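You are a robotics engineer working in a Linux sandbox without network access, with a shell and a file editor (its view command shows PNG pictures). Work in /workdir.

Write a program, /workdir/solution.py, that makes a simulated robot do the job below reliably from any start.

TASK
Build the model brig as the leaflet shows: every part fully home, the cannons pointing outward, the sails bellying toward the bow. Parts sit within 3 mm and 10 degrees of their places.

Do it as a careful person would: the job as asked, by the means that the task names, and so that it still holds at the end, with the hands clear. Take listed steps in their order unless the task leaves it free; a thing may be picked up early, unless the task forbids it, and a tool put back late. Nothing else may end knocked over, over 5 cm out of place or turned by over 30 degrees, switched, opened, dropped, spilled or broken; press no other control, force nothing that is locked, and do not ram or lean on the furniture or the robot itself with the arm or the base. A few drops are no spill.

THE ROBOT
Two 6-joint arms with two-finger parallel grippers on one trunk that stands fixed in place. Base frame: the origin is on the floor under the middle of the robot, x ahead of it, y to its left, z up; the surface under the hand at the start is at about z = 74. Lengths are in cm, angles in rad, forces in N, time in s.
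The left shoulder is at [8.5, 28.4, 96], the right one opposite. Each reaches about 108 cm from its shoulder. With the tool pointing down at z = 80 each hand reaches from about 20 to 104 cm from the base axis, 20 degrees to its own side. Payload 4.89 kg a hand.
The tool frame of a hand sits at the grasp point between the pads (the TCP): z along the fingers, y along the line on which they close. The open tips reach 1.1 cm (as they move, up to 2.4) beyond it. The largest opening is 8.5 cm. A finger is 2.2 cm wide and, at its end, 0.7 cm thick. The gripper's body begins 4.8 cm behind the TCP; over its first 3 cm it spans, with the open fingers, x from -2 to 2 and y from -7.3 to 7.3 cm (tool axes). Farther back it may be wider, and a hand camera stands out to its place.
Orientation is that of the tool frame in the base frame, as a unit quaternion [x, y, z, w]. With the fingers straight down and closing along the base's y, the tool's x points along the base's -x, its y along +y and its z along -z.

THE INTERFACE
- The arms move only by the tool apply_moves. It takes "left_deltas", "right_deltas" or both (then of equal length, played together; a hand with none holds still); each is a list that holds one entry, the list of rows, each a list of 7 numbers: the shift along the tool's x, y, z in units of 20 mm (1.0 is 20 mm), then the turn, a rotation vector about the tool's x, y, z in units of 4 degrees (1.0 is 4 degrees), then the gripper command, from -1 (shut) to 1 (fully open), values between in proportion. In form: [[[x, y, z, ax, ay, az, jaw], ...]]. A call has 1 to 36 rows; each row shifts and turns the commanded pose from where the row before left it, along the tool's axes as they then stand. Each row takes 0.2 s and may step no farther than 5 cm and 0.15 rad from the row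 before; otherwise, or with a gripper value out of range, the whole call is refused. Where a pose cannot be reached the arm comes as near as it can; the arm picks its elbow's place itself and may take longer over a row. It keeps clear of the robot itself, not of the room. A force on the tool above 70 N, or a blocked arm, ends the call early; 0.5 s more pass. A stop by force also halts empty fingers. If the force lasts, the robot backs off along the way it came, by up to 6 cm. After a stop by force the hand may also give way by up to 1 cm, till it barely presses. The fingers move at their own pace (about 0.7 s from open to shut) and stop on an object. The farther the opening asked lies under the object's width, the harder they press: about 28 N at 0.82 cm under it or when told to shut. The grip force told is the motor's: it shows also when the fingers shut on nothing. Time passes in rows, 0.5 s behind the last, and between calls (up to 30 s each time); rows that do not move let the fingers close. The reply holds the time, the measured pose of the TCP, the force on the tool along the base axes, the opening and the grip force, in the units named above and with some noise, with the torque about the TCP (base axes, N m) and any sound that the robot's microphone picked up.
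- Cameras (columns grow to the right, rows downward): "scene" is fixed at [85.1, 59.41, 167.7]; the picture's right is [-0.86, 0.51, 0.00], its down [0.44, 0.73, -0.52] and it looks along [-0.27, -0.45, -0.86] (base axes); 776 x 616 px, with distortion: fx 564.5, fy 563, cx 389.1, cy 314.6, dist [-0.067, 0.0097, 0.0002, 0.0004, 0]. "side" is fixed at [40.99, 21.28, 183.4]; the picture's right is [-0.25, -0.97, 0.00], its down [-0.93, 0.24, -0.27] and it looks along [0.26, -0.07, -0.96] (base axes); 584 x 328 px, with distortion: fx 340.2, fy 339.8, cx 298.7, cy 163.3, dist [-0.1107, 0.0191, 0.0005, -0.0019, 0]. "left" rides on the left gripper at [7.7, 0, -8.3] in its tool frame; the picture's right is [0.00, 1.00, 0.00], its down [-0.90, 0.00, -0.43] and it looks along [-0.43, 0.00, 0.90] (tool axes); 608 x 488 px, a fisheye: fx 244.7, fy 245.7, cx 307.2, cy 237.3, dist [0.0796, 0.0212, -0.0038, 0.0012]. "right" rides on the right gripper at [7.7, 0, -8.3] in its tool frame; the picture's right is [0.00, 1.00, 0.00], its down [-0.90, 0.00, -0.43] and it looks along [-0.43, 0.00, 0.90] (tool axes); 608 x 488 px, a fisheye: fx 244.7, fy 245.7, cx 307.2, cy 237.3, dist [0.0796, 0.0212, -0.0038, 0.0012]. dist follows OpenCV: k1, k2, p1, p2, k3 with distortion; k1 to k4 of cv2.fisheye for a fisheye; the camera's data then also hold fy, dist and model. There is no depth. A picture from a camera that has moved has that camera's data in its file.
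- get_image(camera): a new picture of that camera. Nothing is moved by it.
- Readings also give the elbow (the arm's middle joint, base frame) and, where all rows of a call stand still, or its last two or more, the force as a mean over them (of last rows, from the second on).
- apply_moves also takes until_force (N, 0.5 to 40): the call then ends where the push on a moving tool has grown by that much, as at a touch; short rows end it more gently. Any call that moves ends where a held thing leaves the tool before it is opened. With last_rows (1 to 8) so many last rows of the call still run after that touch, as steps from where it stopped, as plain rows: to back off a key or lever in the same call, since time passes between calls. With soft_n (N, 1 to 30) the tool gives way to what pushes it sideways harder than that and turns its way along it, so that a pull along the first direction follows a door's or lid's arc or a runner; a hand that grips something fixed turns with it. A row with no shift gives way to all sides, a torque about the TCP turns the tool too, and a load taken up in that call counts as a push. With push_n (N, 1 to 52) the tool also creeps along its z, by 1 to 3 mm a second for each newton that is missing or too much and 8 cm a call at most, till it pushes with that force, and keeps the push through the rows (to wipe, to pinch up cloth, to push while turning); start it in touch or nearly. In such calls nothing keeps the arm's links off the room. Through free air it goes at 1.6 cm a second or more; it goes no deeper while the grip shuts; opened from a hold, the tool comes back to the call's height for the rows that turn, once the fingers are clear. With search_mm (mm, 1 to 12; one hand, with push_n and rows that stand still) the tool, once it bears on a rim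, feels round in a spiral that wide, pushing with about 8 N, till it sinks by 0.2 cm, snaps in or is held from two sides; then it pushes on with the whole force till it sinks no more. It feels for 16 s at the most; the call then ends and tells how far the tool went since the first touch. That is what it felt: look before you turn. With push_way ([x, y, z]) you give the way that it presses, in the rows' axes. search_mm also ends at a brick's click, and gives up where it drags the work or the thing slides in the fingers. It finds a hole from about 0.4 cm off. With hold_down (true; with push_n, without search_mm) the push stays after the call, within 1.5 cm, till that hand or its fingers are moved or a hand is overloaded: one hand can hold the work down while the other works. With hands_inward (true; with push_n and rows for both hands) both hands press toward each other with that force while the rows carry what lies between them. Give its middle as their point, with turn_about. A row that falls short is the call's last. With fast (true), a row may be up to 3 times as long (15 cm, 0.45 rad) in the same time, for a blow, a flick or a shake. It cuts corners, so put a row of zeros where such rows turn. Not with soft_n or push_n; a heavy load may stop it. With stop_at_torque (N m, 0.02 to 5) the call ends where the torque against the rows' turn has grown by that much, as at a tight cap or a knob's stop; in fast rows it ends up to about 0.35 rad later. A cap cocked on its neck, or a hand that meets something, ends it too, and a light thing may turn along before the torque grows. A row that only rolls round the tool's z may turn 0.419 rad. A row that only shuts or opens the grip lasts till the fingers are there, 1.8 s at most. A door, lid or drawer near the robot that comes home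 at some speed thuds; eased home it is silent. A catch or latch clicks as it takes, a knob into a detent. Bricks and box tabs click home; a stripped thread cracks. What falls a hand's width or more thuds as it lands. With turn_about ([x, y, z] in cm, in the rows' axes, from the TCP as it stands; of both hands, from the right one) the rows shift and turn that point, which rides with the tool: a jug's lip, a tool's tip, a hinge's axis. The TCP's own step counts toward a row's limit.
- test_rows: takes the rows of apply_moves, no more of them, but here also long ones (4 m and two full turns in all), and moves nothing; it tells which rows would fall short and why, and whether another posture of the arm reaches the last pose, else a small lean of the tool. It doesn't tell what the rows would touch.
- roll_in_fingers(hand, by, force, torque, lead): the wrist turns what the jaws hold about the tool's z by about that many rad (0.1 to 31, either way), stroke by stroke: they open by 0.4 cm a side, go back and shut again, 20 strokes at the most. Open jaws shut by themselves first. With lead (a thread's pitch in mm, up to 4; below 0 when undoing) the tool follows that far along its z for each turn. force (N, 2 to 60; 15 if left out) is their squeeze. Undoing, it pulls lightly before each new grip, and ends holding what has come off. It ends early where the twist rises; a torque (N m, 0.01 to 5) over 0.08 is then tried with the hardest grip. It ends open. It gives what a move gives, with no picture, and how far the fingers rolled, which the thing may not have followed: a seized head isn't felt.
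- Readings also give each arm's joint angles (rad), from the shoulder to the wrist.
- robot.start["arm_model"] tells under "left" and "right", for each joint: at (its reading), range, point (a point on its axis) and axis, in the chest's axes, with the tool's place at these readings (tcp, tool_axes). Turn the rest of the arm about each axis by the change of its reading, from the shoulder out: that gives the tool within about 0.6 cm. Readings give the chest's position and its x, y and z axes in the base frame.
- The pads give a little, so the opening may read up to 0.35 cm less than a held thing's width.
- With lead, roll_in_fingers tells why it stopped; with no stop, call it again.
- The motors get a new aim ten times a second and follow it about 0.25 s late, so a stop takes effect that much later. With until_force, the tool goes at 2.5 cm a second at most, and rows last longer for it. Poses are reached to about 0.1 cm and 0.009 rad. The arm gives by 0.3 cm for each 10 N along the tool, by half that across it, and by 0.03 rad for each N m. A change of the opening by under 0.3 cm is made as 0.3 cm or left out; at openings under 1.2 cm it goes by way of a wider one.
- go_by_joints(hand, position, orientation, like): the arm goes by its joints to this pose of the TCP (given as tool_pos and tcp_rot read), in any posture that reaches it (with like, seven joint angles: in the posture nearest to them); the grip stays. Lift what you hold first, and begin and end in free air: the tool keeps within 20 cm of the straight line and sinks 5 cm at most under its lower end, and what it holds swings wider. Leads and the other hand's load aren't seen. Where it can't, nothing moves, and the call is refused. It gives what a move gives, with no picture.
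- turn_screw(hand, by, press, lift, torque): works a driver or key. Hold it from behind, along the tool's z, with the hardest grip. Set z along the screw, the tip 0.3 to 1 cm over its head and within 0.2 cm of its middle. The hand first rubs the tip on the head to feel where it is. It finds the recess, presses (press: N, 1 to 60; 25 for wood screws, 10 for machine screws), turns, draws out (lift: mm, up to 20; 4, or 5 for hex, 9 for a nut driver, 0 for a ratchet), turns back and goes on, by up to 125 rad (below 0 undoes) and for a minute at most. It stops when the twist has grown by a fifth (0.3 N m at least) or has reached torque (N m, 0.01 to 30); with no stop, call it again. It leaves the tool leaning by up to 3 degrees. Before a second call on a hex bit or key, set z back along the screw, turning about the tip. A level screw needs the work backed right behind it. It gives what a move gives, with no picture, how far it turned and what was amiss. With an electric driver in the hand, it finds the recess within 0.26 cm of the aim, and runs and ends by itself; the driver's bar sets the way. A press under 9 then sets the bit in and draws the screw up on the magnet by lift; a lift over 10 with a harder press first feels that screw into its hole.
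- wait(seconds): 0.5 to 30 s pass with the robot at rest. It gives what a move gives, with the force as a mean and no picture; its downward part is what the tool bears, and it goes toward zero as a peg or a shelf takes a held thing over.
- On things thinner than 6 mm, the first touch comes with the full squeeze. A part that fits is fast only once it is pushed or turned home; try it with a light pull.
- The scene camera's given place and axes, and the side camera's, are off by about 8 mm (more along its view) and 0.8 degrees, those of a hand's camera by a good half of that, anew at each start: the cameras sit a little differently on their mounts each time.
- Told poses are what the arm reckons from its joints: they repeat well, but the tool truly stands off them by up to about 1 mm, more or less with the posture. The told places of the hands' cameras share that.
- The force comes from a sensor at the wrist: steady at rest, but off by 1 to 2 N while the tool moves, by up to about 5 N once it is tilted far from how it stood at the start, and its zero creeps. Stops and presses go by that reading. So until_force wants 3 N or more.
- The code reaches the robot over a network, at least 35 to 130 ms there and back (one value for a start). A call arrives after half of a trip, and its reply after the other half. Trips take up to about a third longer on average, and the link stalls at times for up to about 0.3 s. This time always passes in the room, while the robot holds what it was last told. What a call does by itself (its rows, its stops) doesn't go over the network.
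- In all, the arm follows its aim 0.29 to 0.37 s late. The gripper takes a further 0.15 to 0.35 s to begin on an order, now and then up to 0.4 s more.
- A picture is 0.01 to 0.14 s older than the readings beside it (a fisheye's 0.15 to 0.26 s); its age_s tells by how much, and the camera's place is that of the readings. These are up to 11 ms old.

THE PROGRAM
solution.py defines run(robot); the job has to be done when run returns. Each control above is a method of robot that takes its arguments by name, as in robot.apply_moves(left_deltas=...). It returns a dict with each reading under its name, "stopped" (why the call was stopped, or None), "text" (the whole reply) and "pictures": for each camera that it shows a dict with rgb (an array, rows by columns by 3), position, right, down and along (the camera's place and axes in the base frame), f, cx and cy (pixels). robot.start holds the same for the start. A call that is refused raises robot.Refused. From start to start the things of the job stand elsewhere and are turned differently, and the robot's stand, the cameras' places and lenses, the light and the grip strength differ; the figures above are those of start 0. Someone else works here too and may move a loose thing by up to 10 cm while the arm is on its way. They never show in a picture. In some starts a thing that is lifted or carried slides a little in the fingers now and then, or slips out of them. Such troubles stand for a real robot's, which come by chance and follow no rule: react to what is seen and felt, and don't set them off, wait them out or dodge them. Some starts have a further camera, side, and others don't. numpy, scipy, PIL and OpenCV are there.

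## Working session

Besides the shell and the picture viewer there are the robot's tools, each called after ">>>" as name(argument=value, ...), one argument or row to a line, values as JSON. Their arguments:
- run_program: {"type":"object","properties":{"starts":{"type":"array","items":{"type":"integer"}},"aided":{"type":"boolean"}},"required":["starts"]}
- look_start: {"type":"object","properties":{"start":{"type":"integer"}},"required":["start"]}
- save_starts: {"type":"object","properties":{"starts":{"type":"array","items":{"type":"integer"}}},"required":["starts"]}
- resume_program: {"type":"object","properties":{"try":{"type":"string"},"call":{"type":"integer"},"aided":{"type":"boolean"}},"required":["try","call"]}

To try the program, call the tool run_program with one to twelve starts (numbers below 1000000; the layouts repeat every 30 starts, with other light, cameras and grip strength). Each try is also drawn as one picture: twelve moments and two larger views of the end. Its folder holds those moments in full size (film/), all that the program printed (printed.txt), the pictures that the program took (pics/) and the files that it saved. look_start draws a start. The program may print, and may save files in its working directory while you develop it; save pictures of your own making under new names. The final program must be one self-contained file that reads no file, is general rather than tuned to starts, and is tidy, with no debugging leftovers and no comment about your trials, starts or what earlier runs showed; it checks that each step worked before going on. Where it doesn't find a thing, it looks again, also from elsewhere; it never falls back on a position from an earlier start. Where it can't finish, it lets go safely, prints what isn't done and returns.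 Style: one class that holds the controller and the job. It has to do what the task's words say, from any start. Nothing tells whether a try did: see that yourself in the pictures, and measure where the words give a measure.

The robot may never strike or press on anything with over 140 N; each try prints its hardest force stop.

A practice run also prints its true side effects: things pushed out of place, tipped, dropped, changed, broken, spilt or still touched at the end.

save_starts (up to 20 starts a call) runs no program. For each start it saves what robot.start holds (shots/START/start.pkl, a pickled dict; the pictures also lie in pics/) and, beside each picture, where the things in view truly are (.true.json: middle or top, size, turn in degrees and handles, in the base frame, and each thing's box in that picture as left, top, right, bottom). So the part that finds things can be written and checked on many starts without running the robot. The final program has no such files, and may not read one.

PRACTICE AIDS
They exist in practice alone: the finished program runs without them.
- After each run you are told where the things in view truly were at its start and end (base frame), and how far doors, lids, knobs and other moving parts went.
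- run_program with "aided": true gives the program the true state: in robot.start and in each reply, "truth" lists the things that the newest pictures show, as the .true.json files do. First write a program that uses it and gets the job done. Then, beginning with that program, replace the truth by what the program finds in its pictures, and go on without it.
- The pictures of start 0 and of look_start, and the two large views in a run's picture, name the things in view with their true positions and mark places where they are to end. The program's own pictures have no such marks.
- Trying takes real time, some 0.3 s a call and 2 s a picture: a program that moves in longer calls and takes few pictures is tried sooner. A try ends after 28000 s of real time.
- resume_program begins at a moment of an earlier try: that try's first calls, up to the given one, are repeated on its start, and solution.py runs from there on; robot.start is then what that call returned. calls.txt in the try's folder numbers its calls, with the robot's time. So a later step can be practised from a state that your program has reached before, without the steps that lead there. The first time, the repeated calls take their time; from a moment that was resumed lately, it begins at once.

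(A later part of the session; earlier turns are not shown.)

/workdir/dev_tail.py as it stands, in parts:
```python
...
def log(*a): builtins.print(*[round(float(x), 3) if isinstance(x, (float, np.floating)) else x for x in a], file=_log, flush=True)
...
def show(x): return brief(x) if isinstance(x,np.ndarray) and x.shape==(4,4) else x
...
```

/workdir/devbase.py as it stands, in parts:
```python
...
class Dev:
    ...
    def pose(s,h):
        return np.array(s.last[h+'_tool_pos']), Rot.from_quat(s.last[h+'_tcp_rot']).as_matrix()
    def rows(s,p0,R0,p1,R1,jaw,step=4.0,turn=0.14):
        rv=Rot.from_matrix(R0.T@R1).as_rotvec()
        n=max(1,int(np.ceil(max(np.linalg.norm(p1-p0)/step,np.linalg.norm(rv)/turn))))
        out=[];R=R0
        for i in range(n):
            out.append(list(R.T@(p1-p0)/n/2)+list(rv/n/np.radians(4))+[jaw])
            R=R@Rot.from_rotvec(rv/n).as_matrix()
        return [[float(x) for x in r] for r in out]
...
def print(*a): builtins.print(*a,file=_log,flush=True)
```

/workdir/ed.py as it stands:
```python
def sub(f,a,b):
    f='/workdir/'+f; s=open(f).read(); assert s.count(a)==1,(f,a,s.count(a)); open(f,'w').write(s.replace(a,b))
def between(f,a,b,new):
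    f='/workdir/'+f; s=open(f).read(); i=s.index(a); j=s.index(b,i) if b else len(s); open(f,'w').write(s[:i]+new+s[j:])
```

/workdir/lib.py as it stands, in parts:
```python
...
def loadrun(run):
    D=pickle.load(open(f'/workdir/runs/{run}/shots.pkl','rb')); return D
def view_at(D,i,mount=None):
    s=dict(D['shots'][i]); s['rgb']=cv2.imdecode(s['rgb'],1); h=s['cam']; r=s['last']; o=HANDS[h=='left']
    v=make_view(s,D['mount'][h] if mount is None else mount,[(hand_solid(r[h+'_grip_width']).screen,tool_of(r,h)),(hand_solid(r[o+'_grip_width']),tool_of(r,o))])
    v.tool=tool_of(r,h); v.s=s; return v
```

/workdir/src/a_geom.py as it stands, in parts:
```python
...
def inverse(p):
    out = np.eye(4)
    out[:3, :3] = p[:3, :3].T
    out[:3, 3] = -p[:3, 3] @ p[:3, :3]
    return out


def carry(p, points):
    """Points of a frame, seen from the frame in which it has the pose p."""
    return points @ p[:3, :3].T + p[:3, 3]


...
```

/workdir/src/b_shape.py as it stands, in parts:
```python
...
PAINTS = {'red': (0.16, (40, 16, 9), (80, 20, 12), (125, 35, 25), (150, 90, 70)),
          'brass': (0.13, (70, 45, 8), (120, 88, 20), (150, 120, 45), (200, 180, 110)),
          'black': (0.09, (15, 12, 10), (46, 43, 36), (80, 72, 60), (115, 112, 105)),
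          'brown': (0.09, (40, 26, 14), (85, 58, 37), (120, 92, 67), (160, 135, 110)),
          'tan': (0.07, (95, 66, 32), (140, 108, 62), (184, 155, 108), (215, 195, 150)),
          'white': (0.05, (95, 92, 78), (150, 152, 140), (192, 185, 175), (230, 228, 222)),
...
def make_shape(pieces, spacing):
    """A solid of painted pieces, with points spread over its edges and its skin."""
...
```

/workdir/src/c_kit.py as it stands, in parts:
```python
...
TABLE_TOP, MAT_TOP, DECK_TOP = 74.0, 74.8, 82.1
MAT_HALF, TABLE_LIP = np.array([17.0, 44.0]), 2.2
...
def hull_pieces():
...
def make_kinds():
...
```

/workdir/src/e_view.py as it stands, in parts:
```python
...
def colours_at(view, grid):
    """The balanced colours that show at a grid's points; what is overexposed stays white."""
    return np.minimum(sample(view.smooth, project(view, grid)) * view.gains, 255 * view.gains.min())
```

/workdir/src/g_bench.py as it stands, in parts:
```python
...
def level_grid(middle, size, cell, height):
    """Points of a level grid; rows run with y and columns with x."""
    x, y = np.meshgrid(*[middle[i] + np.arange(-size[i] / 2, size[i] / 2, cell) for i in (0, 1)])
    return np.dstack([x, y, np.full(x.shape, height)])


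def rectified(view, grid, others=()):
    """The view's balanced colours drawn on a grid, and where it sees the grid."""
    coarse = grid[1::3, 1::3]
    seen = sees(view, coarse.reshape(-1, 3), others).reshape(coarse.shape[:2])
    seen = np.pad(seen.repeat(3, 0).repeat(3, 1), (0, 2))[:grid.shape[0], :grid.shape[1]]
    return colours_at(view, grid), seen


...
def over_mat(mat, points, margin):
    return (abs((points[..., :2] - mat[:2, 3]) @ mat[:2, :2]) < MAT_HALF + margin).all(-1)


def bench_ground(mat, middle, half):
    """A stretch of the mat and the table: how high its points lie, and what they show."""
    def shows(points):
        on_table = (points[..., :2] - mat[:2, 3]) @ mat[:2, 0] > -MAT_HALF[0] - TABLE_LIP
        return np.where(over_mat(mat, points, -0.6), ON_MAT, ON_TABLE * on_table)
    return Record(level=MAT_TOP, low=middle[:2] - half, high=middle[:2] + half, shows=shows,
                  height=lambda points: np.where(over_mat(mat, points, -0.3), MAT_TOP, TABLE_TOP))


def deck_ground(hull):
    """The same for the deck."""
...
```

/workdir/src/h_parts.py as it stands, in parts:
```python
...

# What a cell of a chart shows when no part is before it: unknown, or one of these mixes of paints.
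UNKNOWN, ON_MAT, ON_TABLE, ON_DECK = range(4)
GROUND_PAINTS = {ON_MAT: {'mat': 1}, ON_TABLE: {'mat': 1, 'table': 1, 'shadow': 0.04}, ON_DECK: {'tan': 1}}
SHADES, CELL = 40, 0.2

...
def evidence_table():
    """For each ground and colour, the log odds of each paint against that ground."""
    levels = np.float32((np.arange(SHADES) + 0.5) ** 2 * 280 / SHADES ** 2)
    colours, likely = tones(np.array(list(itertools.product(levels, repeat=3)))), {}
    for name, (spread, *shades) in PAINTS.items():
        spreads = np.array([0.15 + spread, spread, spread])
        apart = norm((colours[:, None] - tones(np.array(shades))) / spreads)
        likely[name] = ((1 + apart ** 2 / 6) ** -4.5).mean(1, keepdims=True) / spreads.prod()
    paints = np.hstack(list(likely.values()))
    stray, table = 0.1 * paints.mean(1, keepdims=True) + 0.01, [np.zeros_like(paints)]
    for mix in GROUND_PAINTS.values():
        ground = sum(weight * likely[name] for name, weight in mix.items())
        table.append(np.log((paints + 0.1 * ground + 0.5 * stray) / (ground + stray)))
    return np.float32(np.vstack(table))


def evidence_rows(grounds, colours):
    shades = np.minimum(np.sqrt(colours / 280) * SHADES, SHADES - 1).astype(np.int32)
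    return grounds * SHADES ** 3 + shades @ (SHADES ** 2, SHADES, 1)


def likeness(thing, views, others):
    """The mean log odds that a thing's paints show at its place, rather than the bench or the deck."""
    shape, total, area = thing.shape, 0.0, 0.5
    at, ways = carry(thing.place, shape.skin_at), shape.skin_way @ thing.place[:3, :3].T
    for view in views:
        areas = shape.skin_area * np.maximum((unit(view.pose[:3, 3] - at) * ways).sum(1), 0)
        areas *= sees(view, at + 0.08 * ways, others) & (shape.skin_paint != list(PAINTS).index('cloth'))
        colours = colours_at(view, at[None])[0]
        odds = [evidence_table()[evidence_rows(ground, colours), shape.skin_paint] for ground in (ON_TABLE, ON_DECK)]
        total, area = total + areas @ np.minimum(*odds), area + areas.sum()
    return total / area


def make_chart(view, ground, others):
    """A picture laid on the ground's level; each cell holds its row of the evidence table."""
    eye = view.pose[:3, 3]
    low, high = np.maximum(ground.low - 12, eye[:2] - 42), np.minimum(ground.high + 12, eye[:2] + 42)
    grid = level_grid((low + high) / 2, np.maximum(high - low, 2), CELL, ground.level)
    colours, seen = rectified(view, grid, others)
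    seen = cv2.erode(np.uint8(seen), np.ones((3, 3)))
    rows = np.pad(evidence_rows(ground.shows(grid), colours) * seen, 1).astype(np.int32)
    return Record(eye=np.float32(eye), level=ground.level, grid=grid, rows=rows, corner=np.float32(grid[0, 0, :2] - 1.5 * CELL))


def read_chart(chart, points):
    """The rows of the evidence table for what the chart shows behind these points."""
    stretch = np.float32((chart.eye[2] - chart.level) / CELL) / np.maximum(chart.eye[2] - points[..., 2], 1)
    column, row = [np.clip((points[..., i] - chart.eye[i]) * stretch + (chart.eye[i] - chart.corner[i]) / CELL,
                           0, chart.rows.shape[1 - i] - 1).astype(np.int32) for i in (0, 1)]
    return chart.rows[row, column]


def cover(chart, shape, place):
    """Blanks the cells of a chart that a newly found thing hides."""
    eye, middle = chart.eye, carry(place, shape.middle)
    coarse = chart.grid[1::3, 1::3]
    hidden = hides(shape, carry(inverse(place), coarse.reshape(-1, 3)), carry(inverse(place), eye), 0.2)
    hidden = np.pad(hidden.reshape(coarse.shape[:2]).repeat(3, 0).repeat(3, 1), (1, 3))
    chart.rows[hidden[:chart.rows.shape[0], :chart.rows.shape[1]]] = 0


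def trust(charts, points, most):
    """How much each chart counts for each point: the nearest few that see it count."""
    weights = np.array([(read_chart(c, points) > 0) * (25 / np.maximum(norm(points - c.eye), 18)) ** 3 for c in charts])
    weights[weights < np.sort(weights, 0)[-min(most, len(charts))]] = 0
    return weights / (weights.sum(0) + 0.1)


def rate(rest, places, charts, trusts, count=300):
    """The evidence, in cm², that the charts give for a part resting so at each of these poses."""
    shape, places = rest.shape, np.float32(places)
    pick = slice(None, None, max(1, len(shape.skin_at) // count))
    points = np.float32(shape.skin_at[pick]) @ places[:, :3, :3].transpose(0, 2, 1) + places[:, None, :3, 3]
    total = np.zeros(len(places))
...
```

```bash
cd /workdir && python3 sumlog.py 020_start63 020_start66 020_start83 020_start85 | sed 's/ UNSURE/?/g; s/EXAMINE/EX/g' | cut -c1-420
```

```text
## 020_start63
 hull 0.816 calibrated 0.893 calibrated 0.908 SWEEP EX F:cannon [56.3 25.88 74.03] up 1.00 sc 16 sh 0.54?
t93 cannon S l c0.6 w1.6: A0.66 L0.49[-0.01 -0.04 0.] R264/0.92 t0.47 s0.01 p15:0.01 H4.5
t195 cannon R l c2.8 w4.1: A0.55 SET_DOWN STOP[110]stopped in row 7 (left hand): the held thing left the tool; the commanded pose i RESCAN F:cannon [68.95 13.99 74.81] up 1.00 sc 18 sh 0.55 sure
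t250 boat R l c2.8 w5.9: A0.79 SET_DOWN L0.66[-0.05 0. -0.] EX F:boat [64.03 15.12 74.8] up 1.00 sc 40 sh 0.76 sure
t285 boat S l c0.2 w2.2: A0.80 DROPPING boat rel hull [-5.66 0.4 5.71] RESCAN F:boat [75.28 9.06 75.75] up 0.09 sc 36 sh 0.58? FAILED boat EX F:boat [75.25 9.05 75.73] up 0.10 sc 34 sh 0.54?
t320 boat R r c4.5 w5.9: A0.57 SET_DOWN L0.59[0.02 -0. 0.04] EX F:boat [63.99 15.11 74.82] up 1.00 sc 38 sh 0.76 sure
t399 deck house S l c0.4 w4.2: A0.65 L0.71[-0. -0.02 -0.] R86/0.90 t0.43 s-0.04 p15:-0.07 H5.6
t463 mast S r c0.5 w0.8: A0.62 DROPPING mast rel hull [1.83 -24.22 10.47] SOUND heard thud RESCAN F:mast [82.56 -12.16 75.73] up -0.03 sc 28 sh 0.60? FAILED mast EX F:mast [82.54 -12.12 75.79] up -0.03 sc 30 sh 0.58?
t534 mast R r c1.5 w0.8: A0.55 SET_DOWN L0.46[0.02 0.01 -0.17] EX F:mast [62.54 -7.08 75.75] up -0.02 sc 39 sh 0.65?
t569 mast R l c0.2 w0.8: A0.69 SET_DOWN L0.57[-0.06 -0.06 0.] EX F:mast [66.64 -5.41 75.75] up -0.02 sc 36 sh 0.65?
t605 mast R l c0.2 w0.8: A0.66 SET_DOWN L0.59[-0.02 -0.04 0.11] EX F:mast [62.55 -7.17 75.8] up -0.03 sc 39 sh 0.65?
t635 mast R l c0.2 w0.8: A0.69 SET_DOWN L0.56[-0.02 -0.04 0.04] EX F:mast [66.71 -5.47 75.75] up -0.02 sc 37 sh 0.66?
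t667 mast R l c0.2 w0.8: A0.66 SET_DOWN L0.62[-0.07 -0.03 0.01] EX F:mast [62.52 -7.1 75.79] up -0.02 sc 40 sh 0.65?
t698 mast S l c2.5 w0.8: A0.70 L0.60[0.02 -0.01 0.03] R101/0.87 t2.00 s0.04 p15:0.03 H2.5
t727 wide sail S l c0.8 w1.64: A0.66 DROPPING wide sail rel hull [2.42 20.98 20.75] SOUND heard thud RESCAN F:wide sail [92.94 19.48 75.83] up -0.27 sc 57 sh 0.29? FAILED wide sail EX F:wide sail [92.77 14.22 76.18] up -0.26 sc 33 sh 0.27?
t798 wide sail R l c1.1 w1.64: A0.31 FAILED wide sail EX F:wide sail [96.44 15.07 74.51] up 0.42 sc 21 sh 0.26? PUSH_FREE wide sail [96.44 15.07 74.51] [95. 15.9 150.1] up 0.42 sc 21 sh 0.26 sure PUSHED_FREE False [96.44 15.07 74.51] [95. 15.9 150.1] STEP FAILED wide sail
end t 828 cpu 51.97
## 020_start66
 hull 0.878 calibrated 0.893 calibrated 0.881 SWEEP
t76 cannon S r c0.6 w1.6: A0.60 DROPPING cannon rel hull [-2.87 -5.55 5.66] RESCAN FAILED cannon
t111 cannon S r c0.7 w1.6: A0.65 L0.45[-0.04 -0.08 -0.] R256/0.79 t0.85 s0.88 L0.27[-0.02 0.01 -0.] R265/0.72 t0.89 s0.84 L0.32[0.01 -0.01 -0.] R260/0.80 t1.59 s1.09 L0.27[-0.01 0. -0.] R259/0.79 t1.23 s1.24 SET_DOWN L0.22[-0. 0. 0.] FAILED cannon EX F:cannon [60.04 12.9 74.84] up 1.00 sc 22 sh 0.62 sure
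t240 cannon S r c0.7 w1.6: A0.66 L0.48[0. -0.05 -0.] R257/0.78 t1.26 s1.27 L0.23[0.01 -0.02 0.] R268/0.74 t1.27 s1.25 L0.27[-0.02 -0.02 -0.] R262/0.74 t1.29 s1.35 L0.28[-0.06 0.01 -0.] R254/0.73 t1.31 s1.31 SET_DOWN L0.26[0.06 0.02 0.] FAILED cannon PUSH_FREE cannon [59.58 -20.83 74.11] [0.1 -0.1 -58.2] up 1.00 sc 19 sh 0.54? PUSHED_FREE True [60.8 -16.25 74.13] [0.1 -0.1 -58.2] EX F:cannon [61.44 -16.34 74.83] up 1.
t440 cannon S r c0.7 w1.6: A0.62 L0.45[-0.01 -0.03 -0.] R222/0.83 t1.25 s1.25 L0.22[-0.04 -0.05 -0.] R247/0.79 t1.28 s1.24 L0.27[-0.04 -0. -0.] R241/0.83 t1.29 s1.30 L0.33[-0.09 -0.02 -0.] R250/0.73 t1.28 s1.30 SET_DOWN L0.24[-0.01 0.01 -0.] FAILED cannon EX F:cannon [59.9 12.73 74.83] up 1.00 sc 22 sh 0.66 sure
t618 cannon S r c2.1 w1.6: A0.59 L0.39[-0.02 0.01 0.01] R266/0.65 t1.17 s1.12 L0.17[-0.06 -0.05 0.] R268/0.77 t1.18 s1.28 L0.29[-0.06 -0.04 0.] R243/0.70 t1.24 s1.28 L0.21[0. -0.01 0.] R261/0.75 t1.21 s0.93 SET_DOWN L0.32[-0.04 -0.01 0.] FAILED cannon EX F:cannon [66.61 -6.11 74.82] up 1.00 sc 22 sh 0.56 sure
t765 cannon S l c2.1 w1.6: A0.63 L0.43[0. 0.01 0.] R263/0.75 t1.13 s1.14 L0.17[0.03 -0.01 -0.] R258/0.76 t1.15 s1.18 L0.23[0.01 -0.04 0.] R262/0.74 t1.10 s1.10 L0.20[-0.04 -0.01 -0.] R239/0.70 t1.16 s1.20 SET_DOWN L0.23[-0.04 0.01 -0.01] FAILED cannon EX F:cannon [66.53 -5.97 74.84] up 1.00 sc 22 sh 0.55 sure
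t912 cannon S r c2.2 w1.6: A0.58 L0.46[-0.01 -0.03 -0.] R239/0.84 t1.17 s1.14 L0.46[0.05 -0.02 -0.] R224/0.87 t1.21 s1.26 L0.60[0.12 0.03 0.01] R202/0.90 t1.27 s1.33 L0.59[-0.11 0.01 -0.01] R207/0.88 t1.19 s1.25 SET_DOWN L0.45[-0. -0.03 -0.] FAILED cannon PUSH_FREE cannon [66.42 -5.86 74.08] [-0.1 0.1 46.9] up 1.00 sc 22 sh 0.55? PUSHED_FREE True [61.78 -7.12 74.12] [-0.1 0.1 46.9] EX F:cannon [63.13 -8.28 74.83] up 
t1080 cannon S r c0.6 w1.6: A0.66 L0.57[0.01 -0.03 -0.] R198/0.81 t1.23 s1.21 L0.14>0.17[-0.21 -0.05 -0.01] turn [-0.04 -4.47 0.73] R196/0.74 t1.21 s1.27 L0.24[-0.01 -0.01 -0.] R196/0.73 t1.17 s1.19 L0.32[0.03 0. -0.] R199/0.76 t1.20 s1.26 SET_DOWN L0.30[-0.01 -0. -0.] FAILED cannon EX F:cannon [62.91 -8.2 74.82] up 1.00 sc 23 sh 0.62 sure
t1225 cannon S l c0.8 w1.6: A0.55 L0.52[-0.02 0.01 -0.] R165/0.80 t1.26 s1.24 L0.17[-0.01 -0.01 0.] R194/0.82 t1.29 s1.34 L0.17[0.05 -0.03 0.] R195/0.74 t1.30 s1.34 L0.24[0.12 -0.01 0.] R208/0.71 t1.27 s1.20 SET_DOWN L0.24[0.12 0. 0.] FAILED cannon EX F:cannon [63.24 -8.3 74.83] up 1.00 sc 22 sh 0.57 sure
t1371 cannon S r c0.8 w1.6: A0.59 L0.62[0.01 -0.01 0.] R315/0.87 t-0.02 p15:-0.02 H4.7 SWEEP SWEEP SWEEP SWEEP SWEEP SWEEP STEP FAILED cannon
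t1794 boat R l c2.6 w2.2: A0.78 SET_DOWN L0.76[0.06 0.01 0.] EX F:boat [57.46 0.21 74.8] up 1.00 sc 38 sh 0.78 sure
t1876 deck house S l c0.4 w4.2: A0.70 DROPPING deck house rel hull [-7.74 1.56 5.6] RESCAN F:deck house [63.11 -5.44 74.81] up 1.00 sc 93 sh 0.57 sure FAILED deck house
t1937 helm S l c0.6 w1.8: A0.60 DROPPING helm rel hull [-5.95 -5.38 5.71] SOUND heard thud RESCAN F:helm [58.48 -6.17 75.66] up 0.01 sc 21 sh 0.64? FAILED helm EX F:helm [58.51 -6.17 75.69] up -0.02 sc 24 sh 0.56?
t1975 helm R r c4.7 w2.9: A0.63 SET_DOWN L0.61[-0.02 0.04 0.] EX F:helm [57.32 0.2 74.84] up 1.00 sc 20 sh 0.61 sure
t2051 mast S r c0.1 w0.8: A0.63 DROPPING mast rel hull [2.53 -20.14 6.53] SOUND heard thud RESCAN F:mast [77.57 -23.55 74.74] up 1.00 sc 16 sh 0.47 sure FAILED mast
t2110 mast S r c0.2 w0.8: A0.70 L0.58[0.01 -0.08 -0.01] R146/0.74 t1.88 s-0.10 p15:-0.10 H2.7
t2145 wide sail S l c1.3 w1.64: A0.65 DROPPING wide sail rel hull [2.77 28.4 20.72] SOUND heard thud RESCAN F:wide sail [73.75 17.62 75.4] up 0.47 sc 163 sh 0.31? FAILED wide sail EX F:wide sail [73.75 16.97 76.37] up -0.52 sc 166 sh 0.51?
t2188 wide sail S l c1.9 w1.64: A0.76 L0.50[0.01 -0.01 0.] S0.52 t-0.12 p15:-0.13 H1.6 PUSH_FREE wide sail [73.75 16.97 76.37] [90.8 92.7 -52.1] up -0.52 sc 166 sh 0.51 sure PUSHED_FREE True [74.79 17.22 76.4] [90.8 92.7 -52.1] EX F:wide sail [74. 17.01 76.33] up -0.51 sc 136 sh 0.56? PUSH_FREE wide sail [74. 17.01 76.33] [94.1 89.1 -53.] up -0.51 sc 136 sh 0.56 sure PUSHED_FREE False [74. 17.01 76.33] [94.1 89.1 -53
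end t 2250 cpu 92.343
## 020_start83
 hull 0.895 calibrated 0.911 calibrated 0.924 SWEEP EX F:cannon [43.99 10.71 74.8] up 1.00 sc 22 sh 0.49? EX F:cannon [43.19 17.5 74.81] up 1.00 sc 22 sh 0.51?
t104 cannon S r c0.6 w1.6: A0.55 DROPPING cannon rel hull [-5.58 -3.46 5.73] RESCAN F:cannon [59.49 -6.71 75.83] up -0.04 sc 15 sh 0.33? FAILED cannon EX F:cannon [59.32 -6.78 76.01] up 0.11 sc 8 sh 0.27?
t225 boat R r c0.5 w2.2: A0.89 SET_DOWN L0.65[-0.04 -0.03 -0.02] PUSH_FREE cannon [59.32 -6.78 76.01] [83.5 4.2 1.5] up 0.11 sc 8 sh 0.27 sure PUSHED_FREE True [59.3 -1.98 76.06] [83.5 4.2 1.5] EX F:cannon [59.28 -1.99 75.64] up -0.03 sc 21 sh 0.69? PUSH_FREE cannon [59.28 -1.99 75.64] [68.9 -71.9 67.7] up -0.03 sc 21 sh 0.69 sure PUSHED_FREE False [59.28 -1.99 75.64] [68.9 -71.9 67.7] STEP FAILED cannon EX F:boat [4
t319 boat S r c0.1 w2.2: A0.80 DROPPING boat rel hull [-2.62 -0.48 5.6] RESCAN FAILED boat SWEEP SWEEP F:deck house [47.12 -17.52 74.79] up 1.00 sc 90 sh 0.71 sure F:topmast [59.73 -45.19 74.75] up 1.00 sc 39 sh 0.67 sure F:topmast [76.29 -32.24 74.77] up 1.00 sc 30 sh 0.66? F:cannon [59.23 -2.02 75.59] up -0.00 sc 13 sh 0.50? F:pennant [64.22 -46.28 74.77] up 1.00 sc 12 sh 0.62 sure F:pennant [47.72 -42.87 74.79] up
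t660 helm R r c4.7 w2.9: A0.38 SET_DOWN L0.58[-0.05 -0.06 0.01] EX F:helm [50.44 4.52 74.81] up 1.00 sc 18 sh 0.59 sure
t700 helm S l c0.3 w1.8: A0.57 DROPPING helm rel hull [-12.03 9.33 5.65] SOUND heard thud RESCAN F:helm [52.95 5.93 74.8] up 1.00 sc 15 sh 0.55 sure FAILED helm
t764 mast S r c0.1 w0.8: A0.63 DROPPING mast rel hull [0.05 -10.09 6.45] RESCAN FAILED mast
t792 mast S r c0.1 w0.8: A0.53 L0.17[0.01 -0.08 -0.] R131/0.15 REFIND_SHIP R218/0.85 R135/0.87 L0.30[-0.01 0.17 0.] R110/0.62 t2.75 s2.59 L0.25[-0.14 -0.15 -0.] R69/0.49 t2.80 s2.55 L0.24[-0.07 -0.14 0.] R55/0.46 t2.74 s2.64 SET_DOWN L0.22[0.18 -0.03 0.] FAILED mast EX F:mast [71.09 -53.57 74.59] up 0.18 sc 16 sh 0.29? PUSH_FREE mast [71.09 -53.57 74.59] [-66.4 47.6 39.4] up 0.18 sc 16 sh 0.29 sure PUSHED_FREE True [
t949 pennant R r c0.2 w1.4: A0.55 SET_DOWN L0.54[-0.03 -0.05 0.] PUSH_FREE mast [71.98 -51.61 75.76] [-74.4 51.9 46.7] up 0.04 sc 16 sh 0.27 sure PUSHED_FREE False [71.98 -51.61 75.76] [-74.4 51.9 46.7] STEP FAILED mast
end t 987 cpu 97.514
## 020_start85
 hull 0.821 calibrated 0.874 calibrated 0.881 SWEEP
t147 cannon S l c0.8 w1.6: A0.62 L0.52[-0.02 0.02 0.] R275/0.93 t0.45 s-0.01 p15:-0.06 H4.4
t179 cannon R r c2.8 w4.1: A0.28 SET_DOWN L0.47[-0. -0.04 -0.] EX F:cannon [43.95 -23.35 74.81] up 1.00 sc 18 sh 0.32?
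t227 cannon S r c0.6 w1.6: A0.45 L0.47[0.01 0.02 0.] R202/0.78 t0.47 s-0.07 p15:-0.07 H4.7
t263 boat S l c0.1 w2.2: A0.78 DROPPING boat rel hull [-0.02 -1.49 5.5] RESCAN FAILED boat SWEEP SWEEP F:deck house [48.16 -11.67 74.79] up 1.00 sc 72 sh 0.49 sure F:topmast [52.8 -29.95 74.78] up 1.00 sc 32 sh 0.62 sure F:topmast [59.58 -37.1 74.8] up 1.00 sc 31 sh 0.60 sure SWEEP SWEEP SWEEP F:deck house [48.17 -11.66 74.8] up 1.00 sc 79 sh 0.49 sure F:topmast [59.59 -37.12 74.79] up 1.00 sc 31 sh 0.63 sure F:topma
t716 helm S l c0.3 w1.8: A0.62 DROPPING helm rel hull [-14.12 -1.37 5.68] SOUND heard thud RESCAN F:helm [45.91 0.33 74.81] up 1.00 sc 14 sh 0.49 sure FAILED helm
t768 mast S r c0.1 w0.8: A0.63 DROPPING mast rel hull [0.51 -12.06 6.66] RESCAN F:boat [68.38 3.3 75.67] up 0.54 sc 26 sh 0.27? FAILED mast
t796 mast S r c0.1 w0.8: A0.62 L0.59[0.05 0. -0.] R107/0.60 t-0.07 p15:-0.08 H3.3 SWEEP GONE [array([68.38, 3.3 , 75.67])] SWEEP EX RESCAN F:boat [65.14 -10.77 77.21] up -1.00 sc 9 sh 0.35? F:pennant [64.78 -16.05 75.48] up 0.01 sc 9 sh 0.26? SWEEP SWEEP F:topmast [52.8 -29.97 74.78] up 1.00 sc 32 sh 0.61 sure F:topmast [59.58 -37.11 74.8] up 1.00 sc 29 sh 0.59 sure F:mast [64.69 -18.11 75.8] up -0.03 sc 14 sh 0.43? 
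end t 1164 cpu 152.523
```

```bash
cd /workdir && grep -n "rims\|=====\|PUSH\|DROPP" runs/020_start83/log.txt | cut -c1-110 | tail -22; python3 - <<'EOF'
from devlib import *
D=loadrun('014_start44'); n=len(D['shots']); print(n)
ims=[view_at(D,i).rgb[...,::-1] for i in (4,n-3,n-1)]
cv2.imwrite('o.png',np.hstack(ims))
EOF
```

```text
252:DROPPING boat rel hull [-2.62 -0.48  5.6 ]
450:===== deck house SEAT [ 47.1  -17.52  74.8 ] [  0.   -0.  173.8] right cost 0.379 w 4.2 5.8 5.1 tool [0.  
463:rims 141 0.908 [ 0.06  0.1  -0.    0.    0.    0.  ]
485:===== helm RELAY [ 57.97 -51.07  74.94] [ 35.3  84.8 -35.6] right cost 4.658 w 2.9 4.5 3.8 tool [-1.45  0.
513:===== helm SEAT [50.44  4.52 74.81] [-0.  -0.  46.8] left cost 0.337 w 1.8 3.4 2.3 tool [0.   0.   3.84] [
523:DROPPING helm rel hull [-12.03   9.33   5.65]
539:===== helm SEAT [52.95  5.93 74.8 ] [-0.   0.  56.3] right cost 0.44 w 1.8 3.4 2.3 tool [0.   0.   3.84] [
552:rims 209 0.651 [-0.06  0.03 -0.    0.   -0.   -0.  ]
565:===== mast SEAT [ 71.   -37.    74.71] [ 0.  -0.  90.5] right cost 0.071 w 0.8 2.4 1.7 tool [ 0.    0.   1
574:DROPPING mast rel hull [  0.05 -10.09   6.45]
588:===== mast SEAT [ 70.98 -43.99  74.7 ] [ 0.1  0.1 90.2] right cost 0.095 w 0.8 2.4 1.7 tool [ 0.    0.   1
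600:rims 131 0.149 [-0.08 -0.1  -0.   -0.   -0.    0.  ]
606:rims 218 0.848 [-0.03  0.14 -0.   -0.    0.    0.  ]
607:rims 135 0.869 [ 0.02  0.   -0.    0.    0.    0.  ]
612:rims 110 0.617 [ 0.01 -0.08  0.    0.    0.   -0.  ]
623:rims 69 0.492 [ 0.01  0.02 -0.    0.    0.   -0.  ]
636:rims 55 0.455 [-0.08 -0.03 -0.   -0.   -0.    0.  ]
666:PUSH_FREE mast [ 71.09 -53.57  74.59] [-66.4  47.6  39.4] up 0.18 sc 16 sh 0.29 sure
671:PUSHED_FREE True [ 72.9  -50.45  74.56] [-66.4  47.6  39.4]
681:===== pennant RELAY [ 64.21 -46.29  74.77] [-0.  -0.  23.4] right cost 0.214 w 1.4 3.0 2.3 tool [0.   0.  
700:PUSH_FREE mast [ 71.98 -51.61  75.76] [-74.4  51.9  46.7] up 0.04 sc 16 sh 0.27 sure
701:PUSHED_FREE False [ 71.98 -51.61  75.76] [-74.4  51.9  46.7]
95
```

View /workdir/o.png

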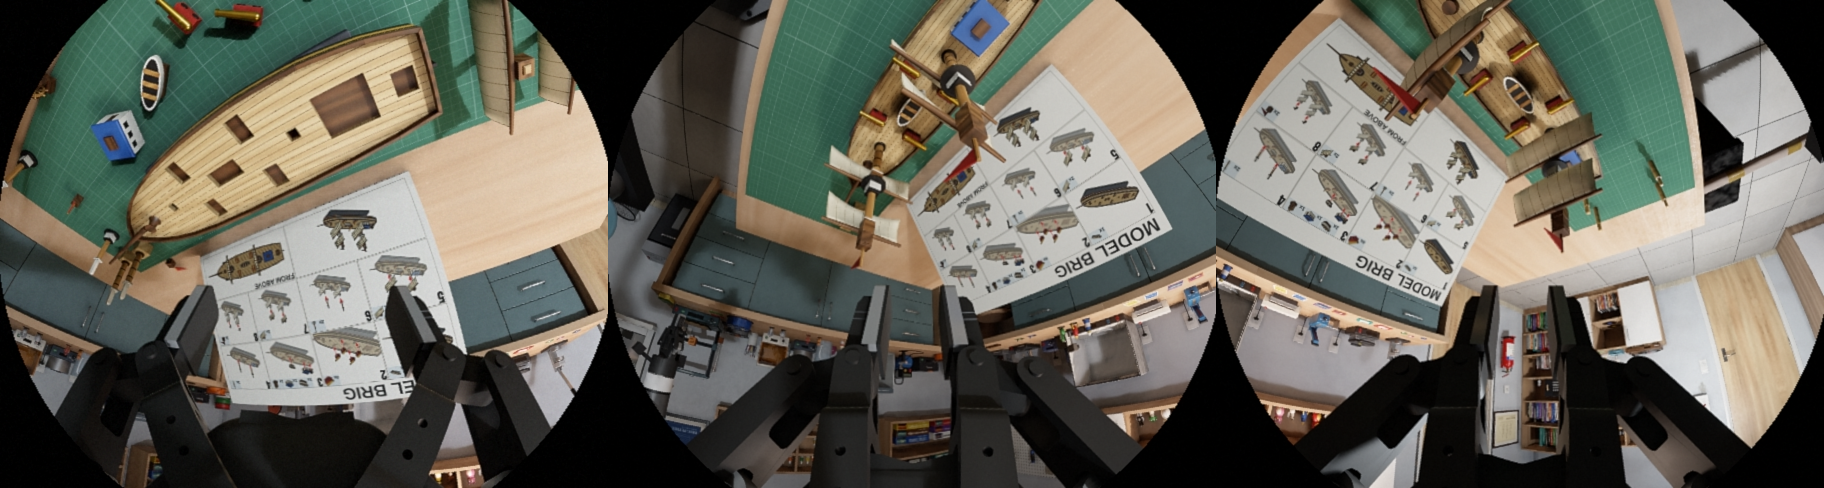

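```bash
cd /workdir && sed -n 556,600p runs/020_start83/log.txt | cut -c1-120 | grep -v picture
```

```text
  [405] t=759 r 13 {'until_force': 6} [64.99 13.49 85.47] F [0.2, 0.0, 1.1] w 1.8 stopped in row 12 (right hand): the fo
touch 0.004
  [406] t=760 r 2 {'push_n': 15} [64.99 13.5  85.46] F [-1.7, -1.6, 13.6] w 1.8 
  [407] t=761 r 2 {'push_n': 2} [65.   13.49 85.47] F [-0.4, -0.4, 3.5] w 1.8 
pushed 15 0.004
  [408] t=762 r 1  [64.98 13.48 85.36] F [-0.2, -0.1, 0.9] w 2.28 
  [409] t=764 r 6  [64.92 13.45 91.38] F [0.1, -0.1, -0.2] w 2.28 
shows helm 0.646 2.637
===== mast SEAT [ 71.   -37.    74.71] [ 0.  -0.  90.5] right cost 0.071 w 0.8 2.4 1.7 tool [ 0.    0.   11.75] [127.3 1
  [411] t=768 r 14  [ 70.98 -36.99  92.66] F [-0.1, -0.2, -0.1] w 2.28 
approach 0.626 [-0.03  0.    0.02] [-0.   0.1 -0.3]
  [413] t=770 r 3  [ 71.01 -36.95  88.93] F [0.2, 0.2, 0.6] w 2.28 
  [414] t=772 r 6 {'until_force': 8} [ 71.05 -37.    86.49] F [0.2, 0.3, 1.0] w 2.28 
  [415] t=773 r 1  [ 71.05 -37.    86.5 ] F [0.1, 0.2, 1.2] w 0.8 
  [416] t=775 r 6  [ 71.02 -37.01  89.38] F [-0.5, -0.3, -0.2] w 0.8 
  [417] t=778 r 12  [ 65.04 -13.44 100.33] F [0.3, -0.1, -0.2] w 0.8 
DROPPING mast rel hull [  0.05 -10.09   6.45]
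  [418] t=780 r 1  [ 65.04 -13.43 100.35] F [0.3, -0.3, 0.1] w 3.28 
  [419] t=781 r 1  [ 65.04 -13.43 100.35] F [0.5, -0.5, 0.3] w 0.0 
  [420] t=782 r 1  [ 65.04 -13.43 100.35] F [0.5, -0.1, 0.2] w 0.0 
  [421] t=784 r 1  [ 65.04 -13.43 100.35] F [0.2, -0.1, 0.2] w 4.0 
RESCAN
  [422] t=787 r 10  [ 66.27 -15.2   93.05] F [0.1, -0.3, 0.1] w 4.0 
  [424] t=789 r 9  [ 67.23 -13.46  93.08] F [0.3, -1.4, 0.1] w 4.0 
  [426] t=792 r 9  [ 66.25 -11.69  93.06] F [0.8, -0.6, 0.0] w 4.0 
DISCOVER 3 views, missing ['boat', 'mast'] cpu 81.802
FAILED mast
===== mast SEAT [ 70.98 -43.99  74.7 ] [ 0.1  0.1 90.2] right cost 0.095 w 0.8 2.4 1.7 tool [ 0.    0.   11.75] [180.   
  [428] t=798 r 21  [ 71.09 -43.89  92.59] F [0.5, -0.3, 0.1] w 2.4 
approach 0.533 [-0.02  0.01 -0.04] [0.1 0.2 1.2]
  [430] t=800 r 3  [ 70.98 -44.02  88.93] F [0.3, -0.2, 0.6] w 2.4 
  [431] t=802 r 7 {'until_force': 8} [ 71.   -44.    86.37] F [0.4, 0.4, 0.3] w 2.4 
  [432] t=803 r 1  [ 71.   -44.    86.37] F [0.9, 0.3, 0.5] w 0.8 
  [433] t=805 r 6  [ 71.02 -44.    89.3 ] F [0.1, -0.1, 0.1] w 0.8 
  [434] t=810 r 22  [ 64.89 -13.47  95.46] F [0.8, -0.3, -0.1] w 0.8 
load 0.173 0.173
refit_load 0 shift [ 0.01 -0.08 -0.  ] turn [ 0.07  0.57 -0.13]
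rims 131 0.149 [-0.08 -0.1  -0.   -0.   -0.    0.  ]
```

```bash
cd /workdir && cp -r src old/src6 && python3 - <<'EOF'
from ed import *
between('src/h_parts.py','# What a cell of a chart shows','SHADES, CELL','''# A cell of a chart has for its backdrop 0 (not known) or the number of a paint; some paints come mixed with others.
BACKDROPS = {name: i + 1 for i, name in enumerate(PAINTS)}
MIXED_WITH = {'table': {'mat': 1, 'shadow': 0.04}, 'tan': {'shadow': 0.02}, 'black': {'brass': 0.2}}
''')
sub('src/h_parts.py','"""For each ground and colour, the log odds of each paint against that ground."""','"""For each backdrop and colour, the log odds of each paint against that backdrop."""')
sub('src/h_parts.py','''    for mix in GROUND_PAINTS.values():
        ground = sum(weight * likely[name] for name, weight in mix.items())
        table.append(np.log((paints + 0.1 * ground + 0.5 * stray) / (ground + stray)))
''','''    for name in PAINTS:
        backdrop = likely[name] + sum(weight * likely[other] for other, weight in MIXED_WITH.get(name, {}).items())
        table.append(np.log((paints + 0.1 * backdrop + 0.5 * stray) / (backdrop + stray)))
''')
sub('src/h_parts.py','def evidence_rows(grounds, colours):','def evidence_rows(backdrops, colours):')
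sub('src/h_parts.py','return grounds * SHADES ** 3','return backdrops * SHADES ** 3')
sub('src/h_parts.py','''evidence_rows(ground, colours), shape.skin_paint] for ground in (ON_TABLE, ON_DECK)]''','''evidence_rows(BACKDROPS[name], colours), shape.skin_paint] for name in ('table', 'tan')]''')
between('src/h_parts.py','def make_chart(','def trust(','''def make_chart(view, ground, others):
    """A picture laid on the mat's level; each cell holds its row of the evidence table and its backdrop's height."""
    eye = view.pose[:3, 3]
    low, high = np.maximum(ground.low - 16, eye[:2] - 42), np.minimum(ground.high + 16, eye[:2] + 42)
    grid = level_grid((low + high) / 2, np.maximum(high - low, 2), CELL, MAT_TOP)
    colours, seen = rectified(view, grid)
    seen = cv2.erode(np.uint8(seen), np.ones((3, 3)), borderValue=0)
    chart = Record(eye=np.float32(eye), grid=np.float32(grid), rows=np.int32(evidence_rows(ground.shows(grid), colours)),
                   tops=np.float32(np.where(seen, 0, np.inf)))
    for shape, place in others:
        cover(chart, shape, place)
    return chart


def cells_behind(chart, points):
    """The columns and the rows of the cells before which these points appear."""
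    stretch = np.float32((chart.eye[2] - MAT_TOP) / CELL) / np.maximum(chart.eye[2] - points[..., 2], 1)
    below = (chart.eye - chart.grid[0, 0]) / np.float32(CELL) + np.float32(0.5)
    return [((points[..., i] - chart.eye[i]) * stretch + below[i]).astype(np.int32) for i in (0, 1)]


def read_chart(chart, points):
    """The rows of the evidence table for what the chart shows at these points; 0 where they are hidden."""
    cells = np.ravel_multi_index(cells_behind(chart, points)[::-1], chart.rows.shape, mode='clip')
    return chart.rows.take(cells) * (points[..., 2] > chart.tops.take(cells))


def cover(chart, shape, place):
    """Draws a known thing into a chart, as the backdrop of what lies before it."""
    back = inverse(place)
    for hull, (corners, paint) in zip(shape.hulls, shape.pieces):
        contour, mask = cv2.convexHull(np.stack(cells_behind(chart, carry(place, corners)), 1)), np.zeros_like(chart.rows, np.uint8)
        cv2.polylines(cv2.fillConvexPoly(mask, contour, BACKDROPS[paint] + 1), [contour], True, 1, 2)
        cells, planes = np.flatnonzero(mask), np.unique(hull.equations.round(4), axis=0)
        eye = planes @ np.r_[carry(back, chart.eye), 1]
        if len(cells) and eye.max() > 0:
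            planes, eye = np.float32(planes[eye > 0] @ back), np.float32(eye[eye > 0, None])
            foot = np.minimum(planes[:, :3] @ chart.grid.reshape(-1, 3)[cells].T + planes[:, 3:], 0)
            tops = MAT_TOP + (chart.eye[2] - MAT_TOP) * (foot / (foot - eye)).min(0)
            tops = np.maximum(tops, carry(place, corners)[:, 2].min() + 0.01)
            cells, tops = cells[tops > chart.tops.take(cells)], tops[tops > chart.tops.take(cells)]
            chart.tops.put(cells, tops)
            chart.rows.put(cells, chart.rows.take(cells) % SHADES ** 3 + np.int32(mask.take(cells) - 1) * SHADES ** 3)


''')
between('src/g_bench.py','def bench_ground(',None,'''def bench_ground(mat, middle, half):
    """A stretch of the mat and the table: how high its points lie, and which backdrop they show."""
    def shows(points):
        on_table = (points[..., :2] - mat[:2, 3]) @ mat[:2, 0] > -MAT_HALF[0] - TABLE_LIP
        return np.where(over_mat(mat, points, -0.6), BACKDROPS['mat'], BACKDROPS['table'] * on_table)
    return Record(low=middle[:2] - half, high=middle[:2] + half, shows=shows,
                  height=lambda points: np.where(over_mat(mat, points, -0.3), MAT_TOP, TABLE_TOP))


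''')
EOF
cat > t34.py <<'EOF'
from devlib import *
kinds=make_kinds(); hs=make_shape(hull_pieces(),0.5)
D=loadrun('014_start44'); n=len(D['shots']); ims=[]
for i in (n-3,n-2,44):
    v=view_at(D,i); W=[(hs if k=='hull' else kinds[k].shape,p) for k,p,_ in v.s['world'] if k and k not in('boat','helm')]
    t=time.process_time(); c=make_chart(v,bench_ground(D['mat'],D['hull'][:3,3],14),W); print(time.process_time()-t)
    odds=evidence_table()[c.rows*(c.tops<999)]
    g=lambda name:np.uint8(np.clip(odds[...,list(PAINTS).index(name)]*35+110,0,255))
    ims.append(np.vstack([cv2.resize(np.uint8(colours_at(v,c.grid).clip(0,255))[...,::-1],(450,450)),cv2.resize(np.dstack([g('white'),g('red'),g('brown')]),(450,450))]))
cv2.imwrite('o.png',np.hstack(ims))
EOF
python3 t34.py
```

```text
0.11116768499999996
0.09185197099999987
0.07234376500000006
```

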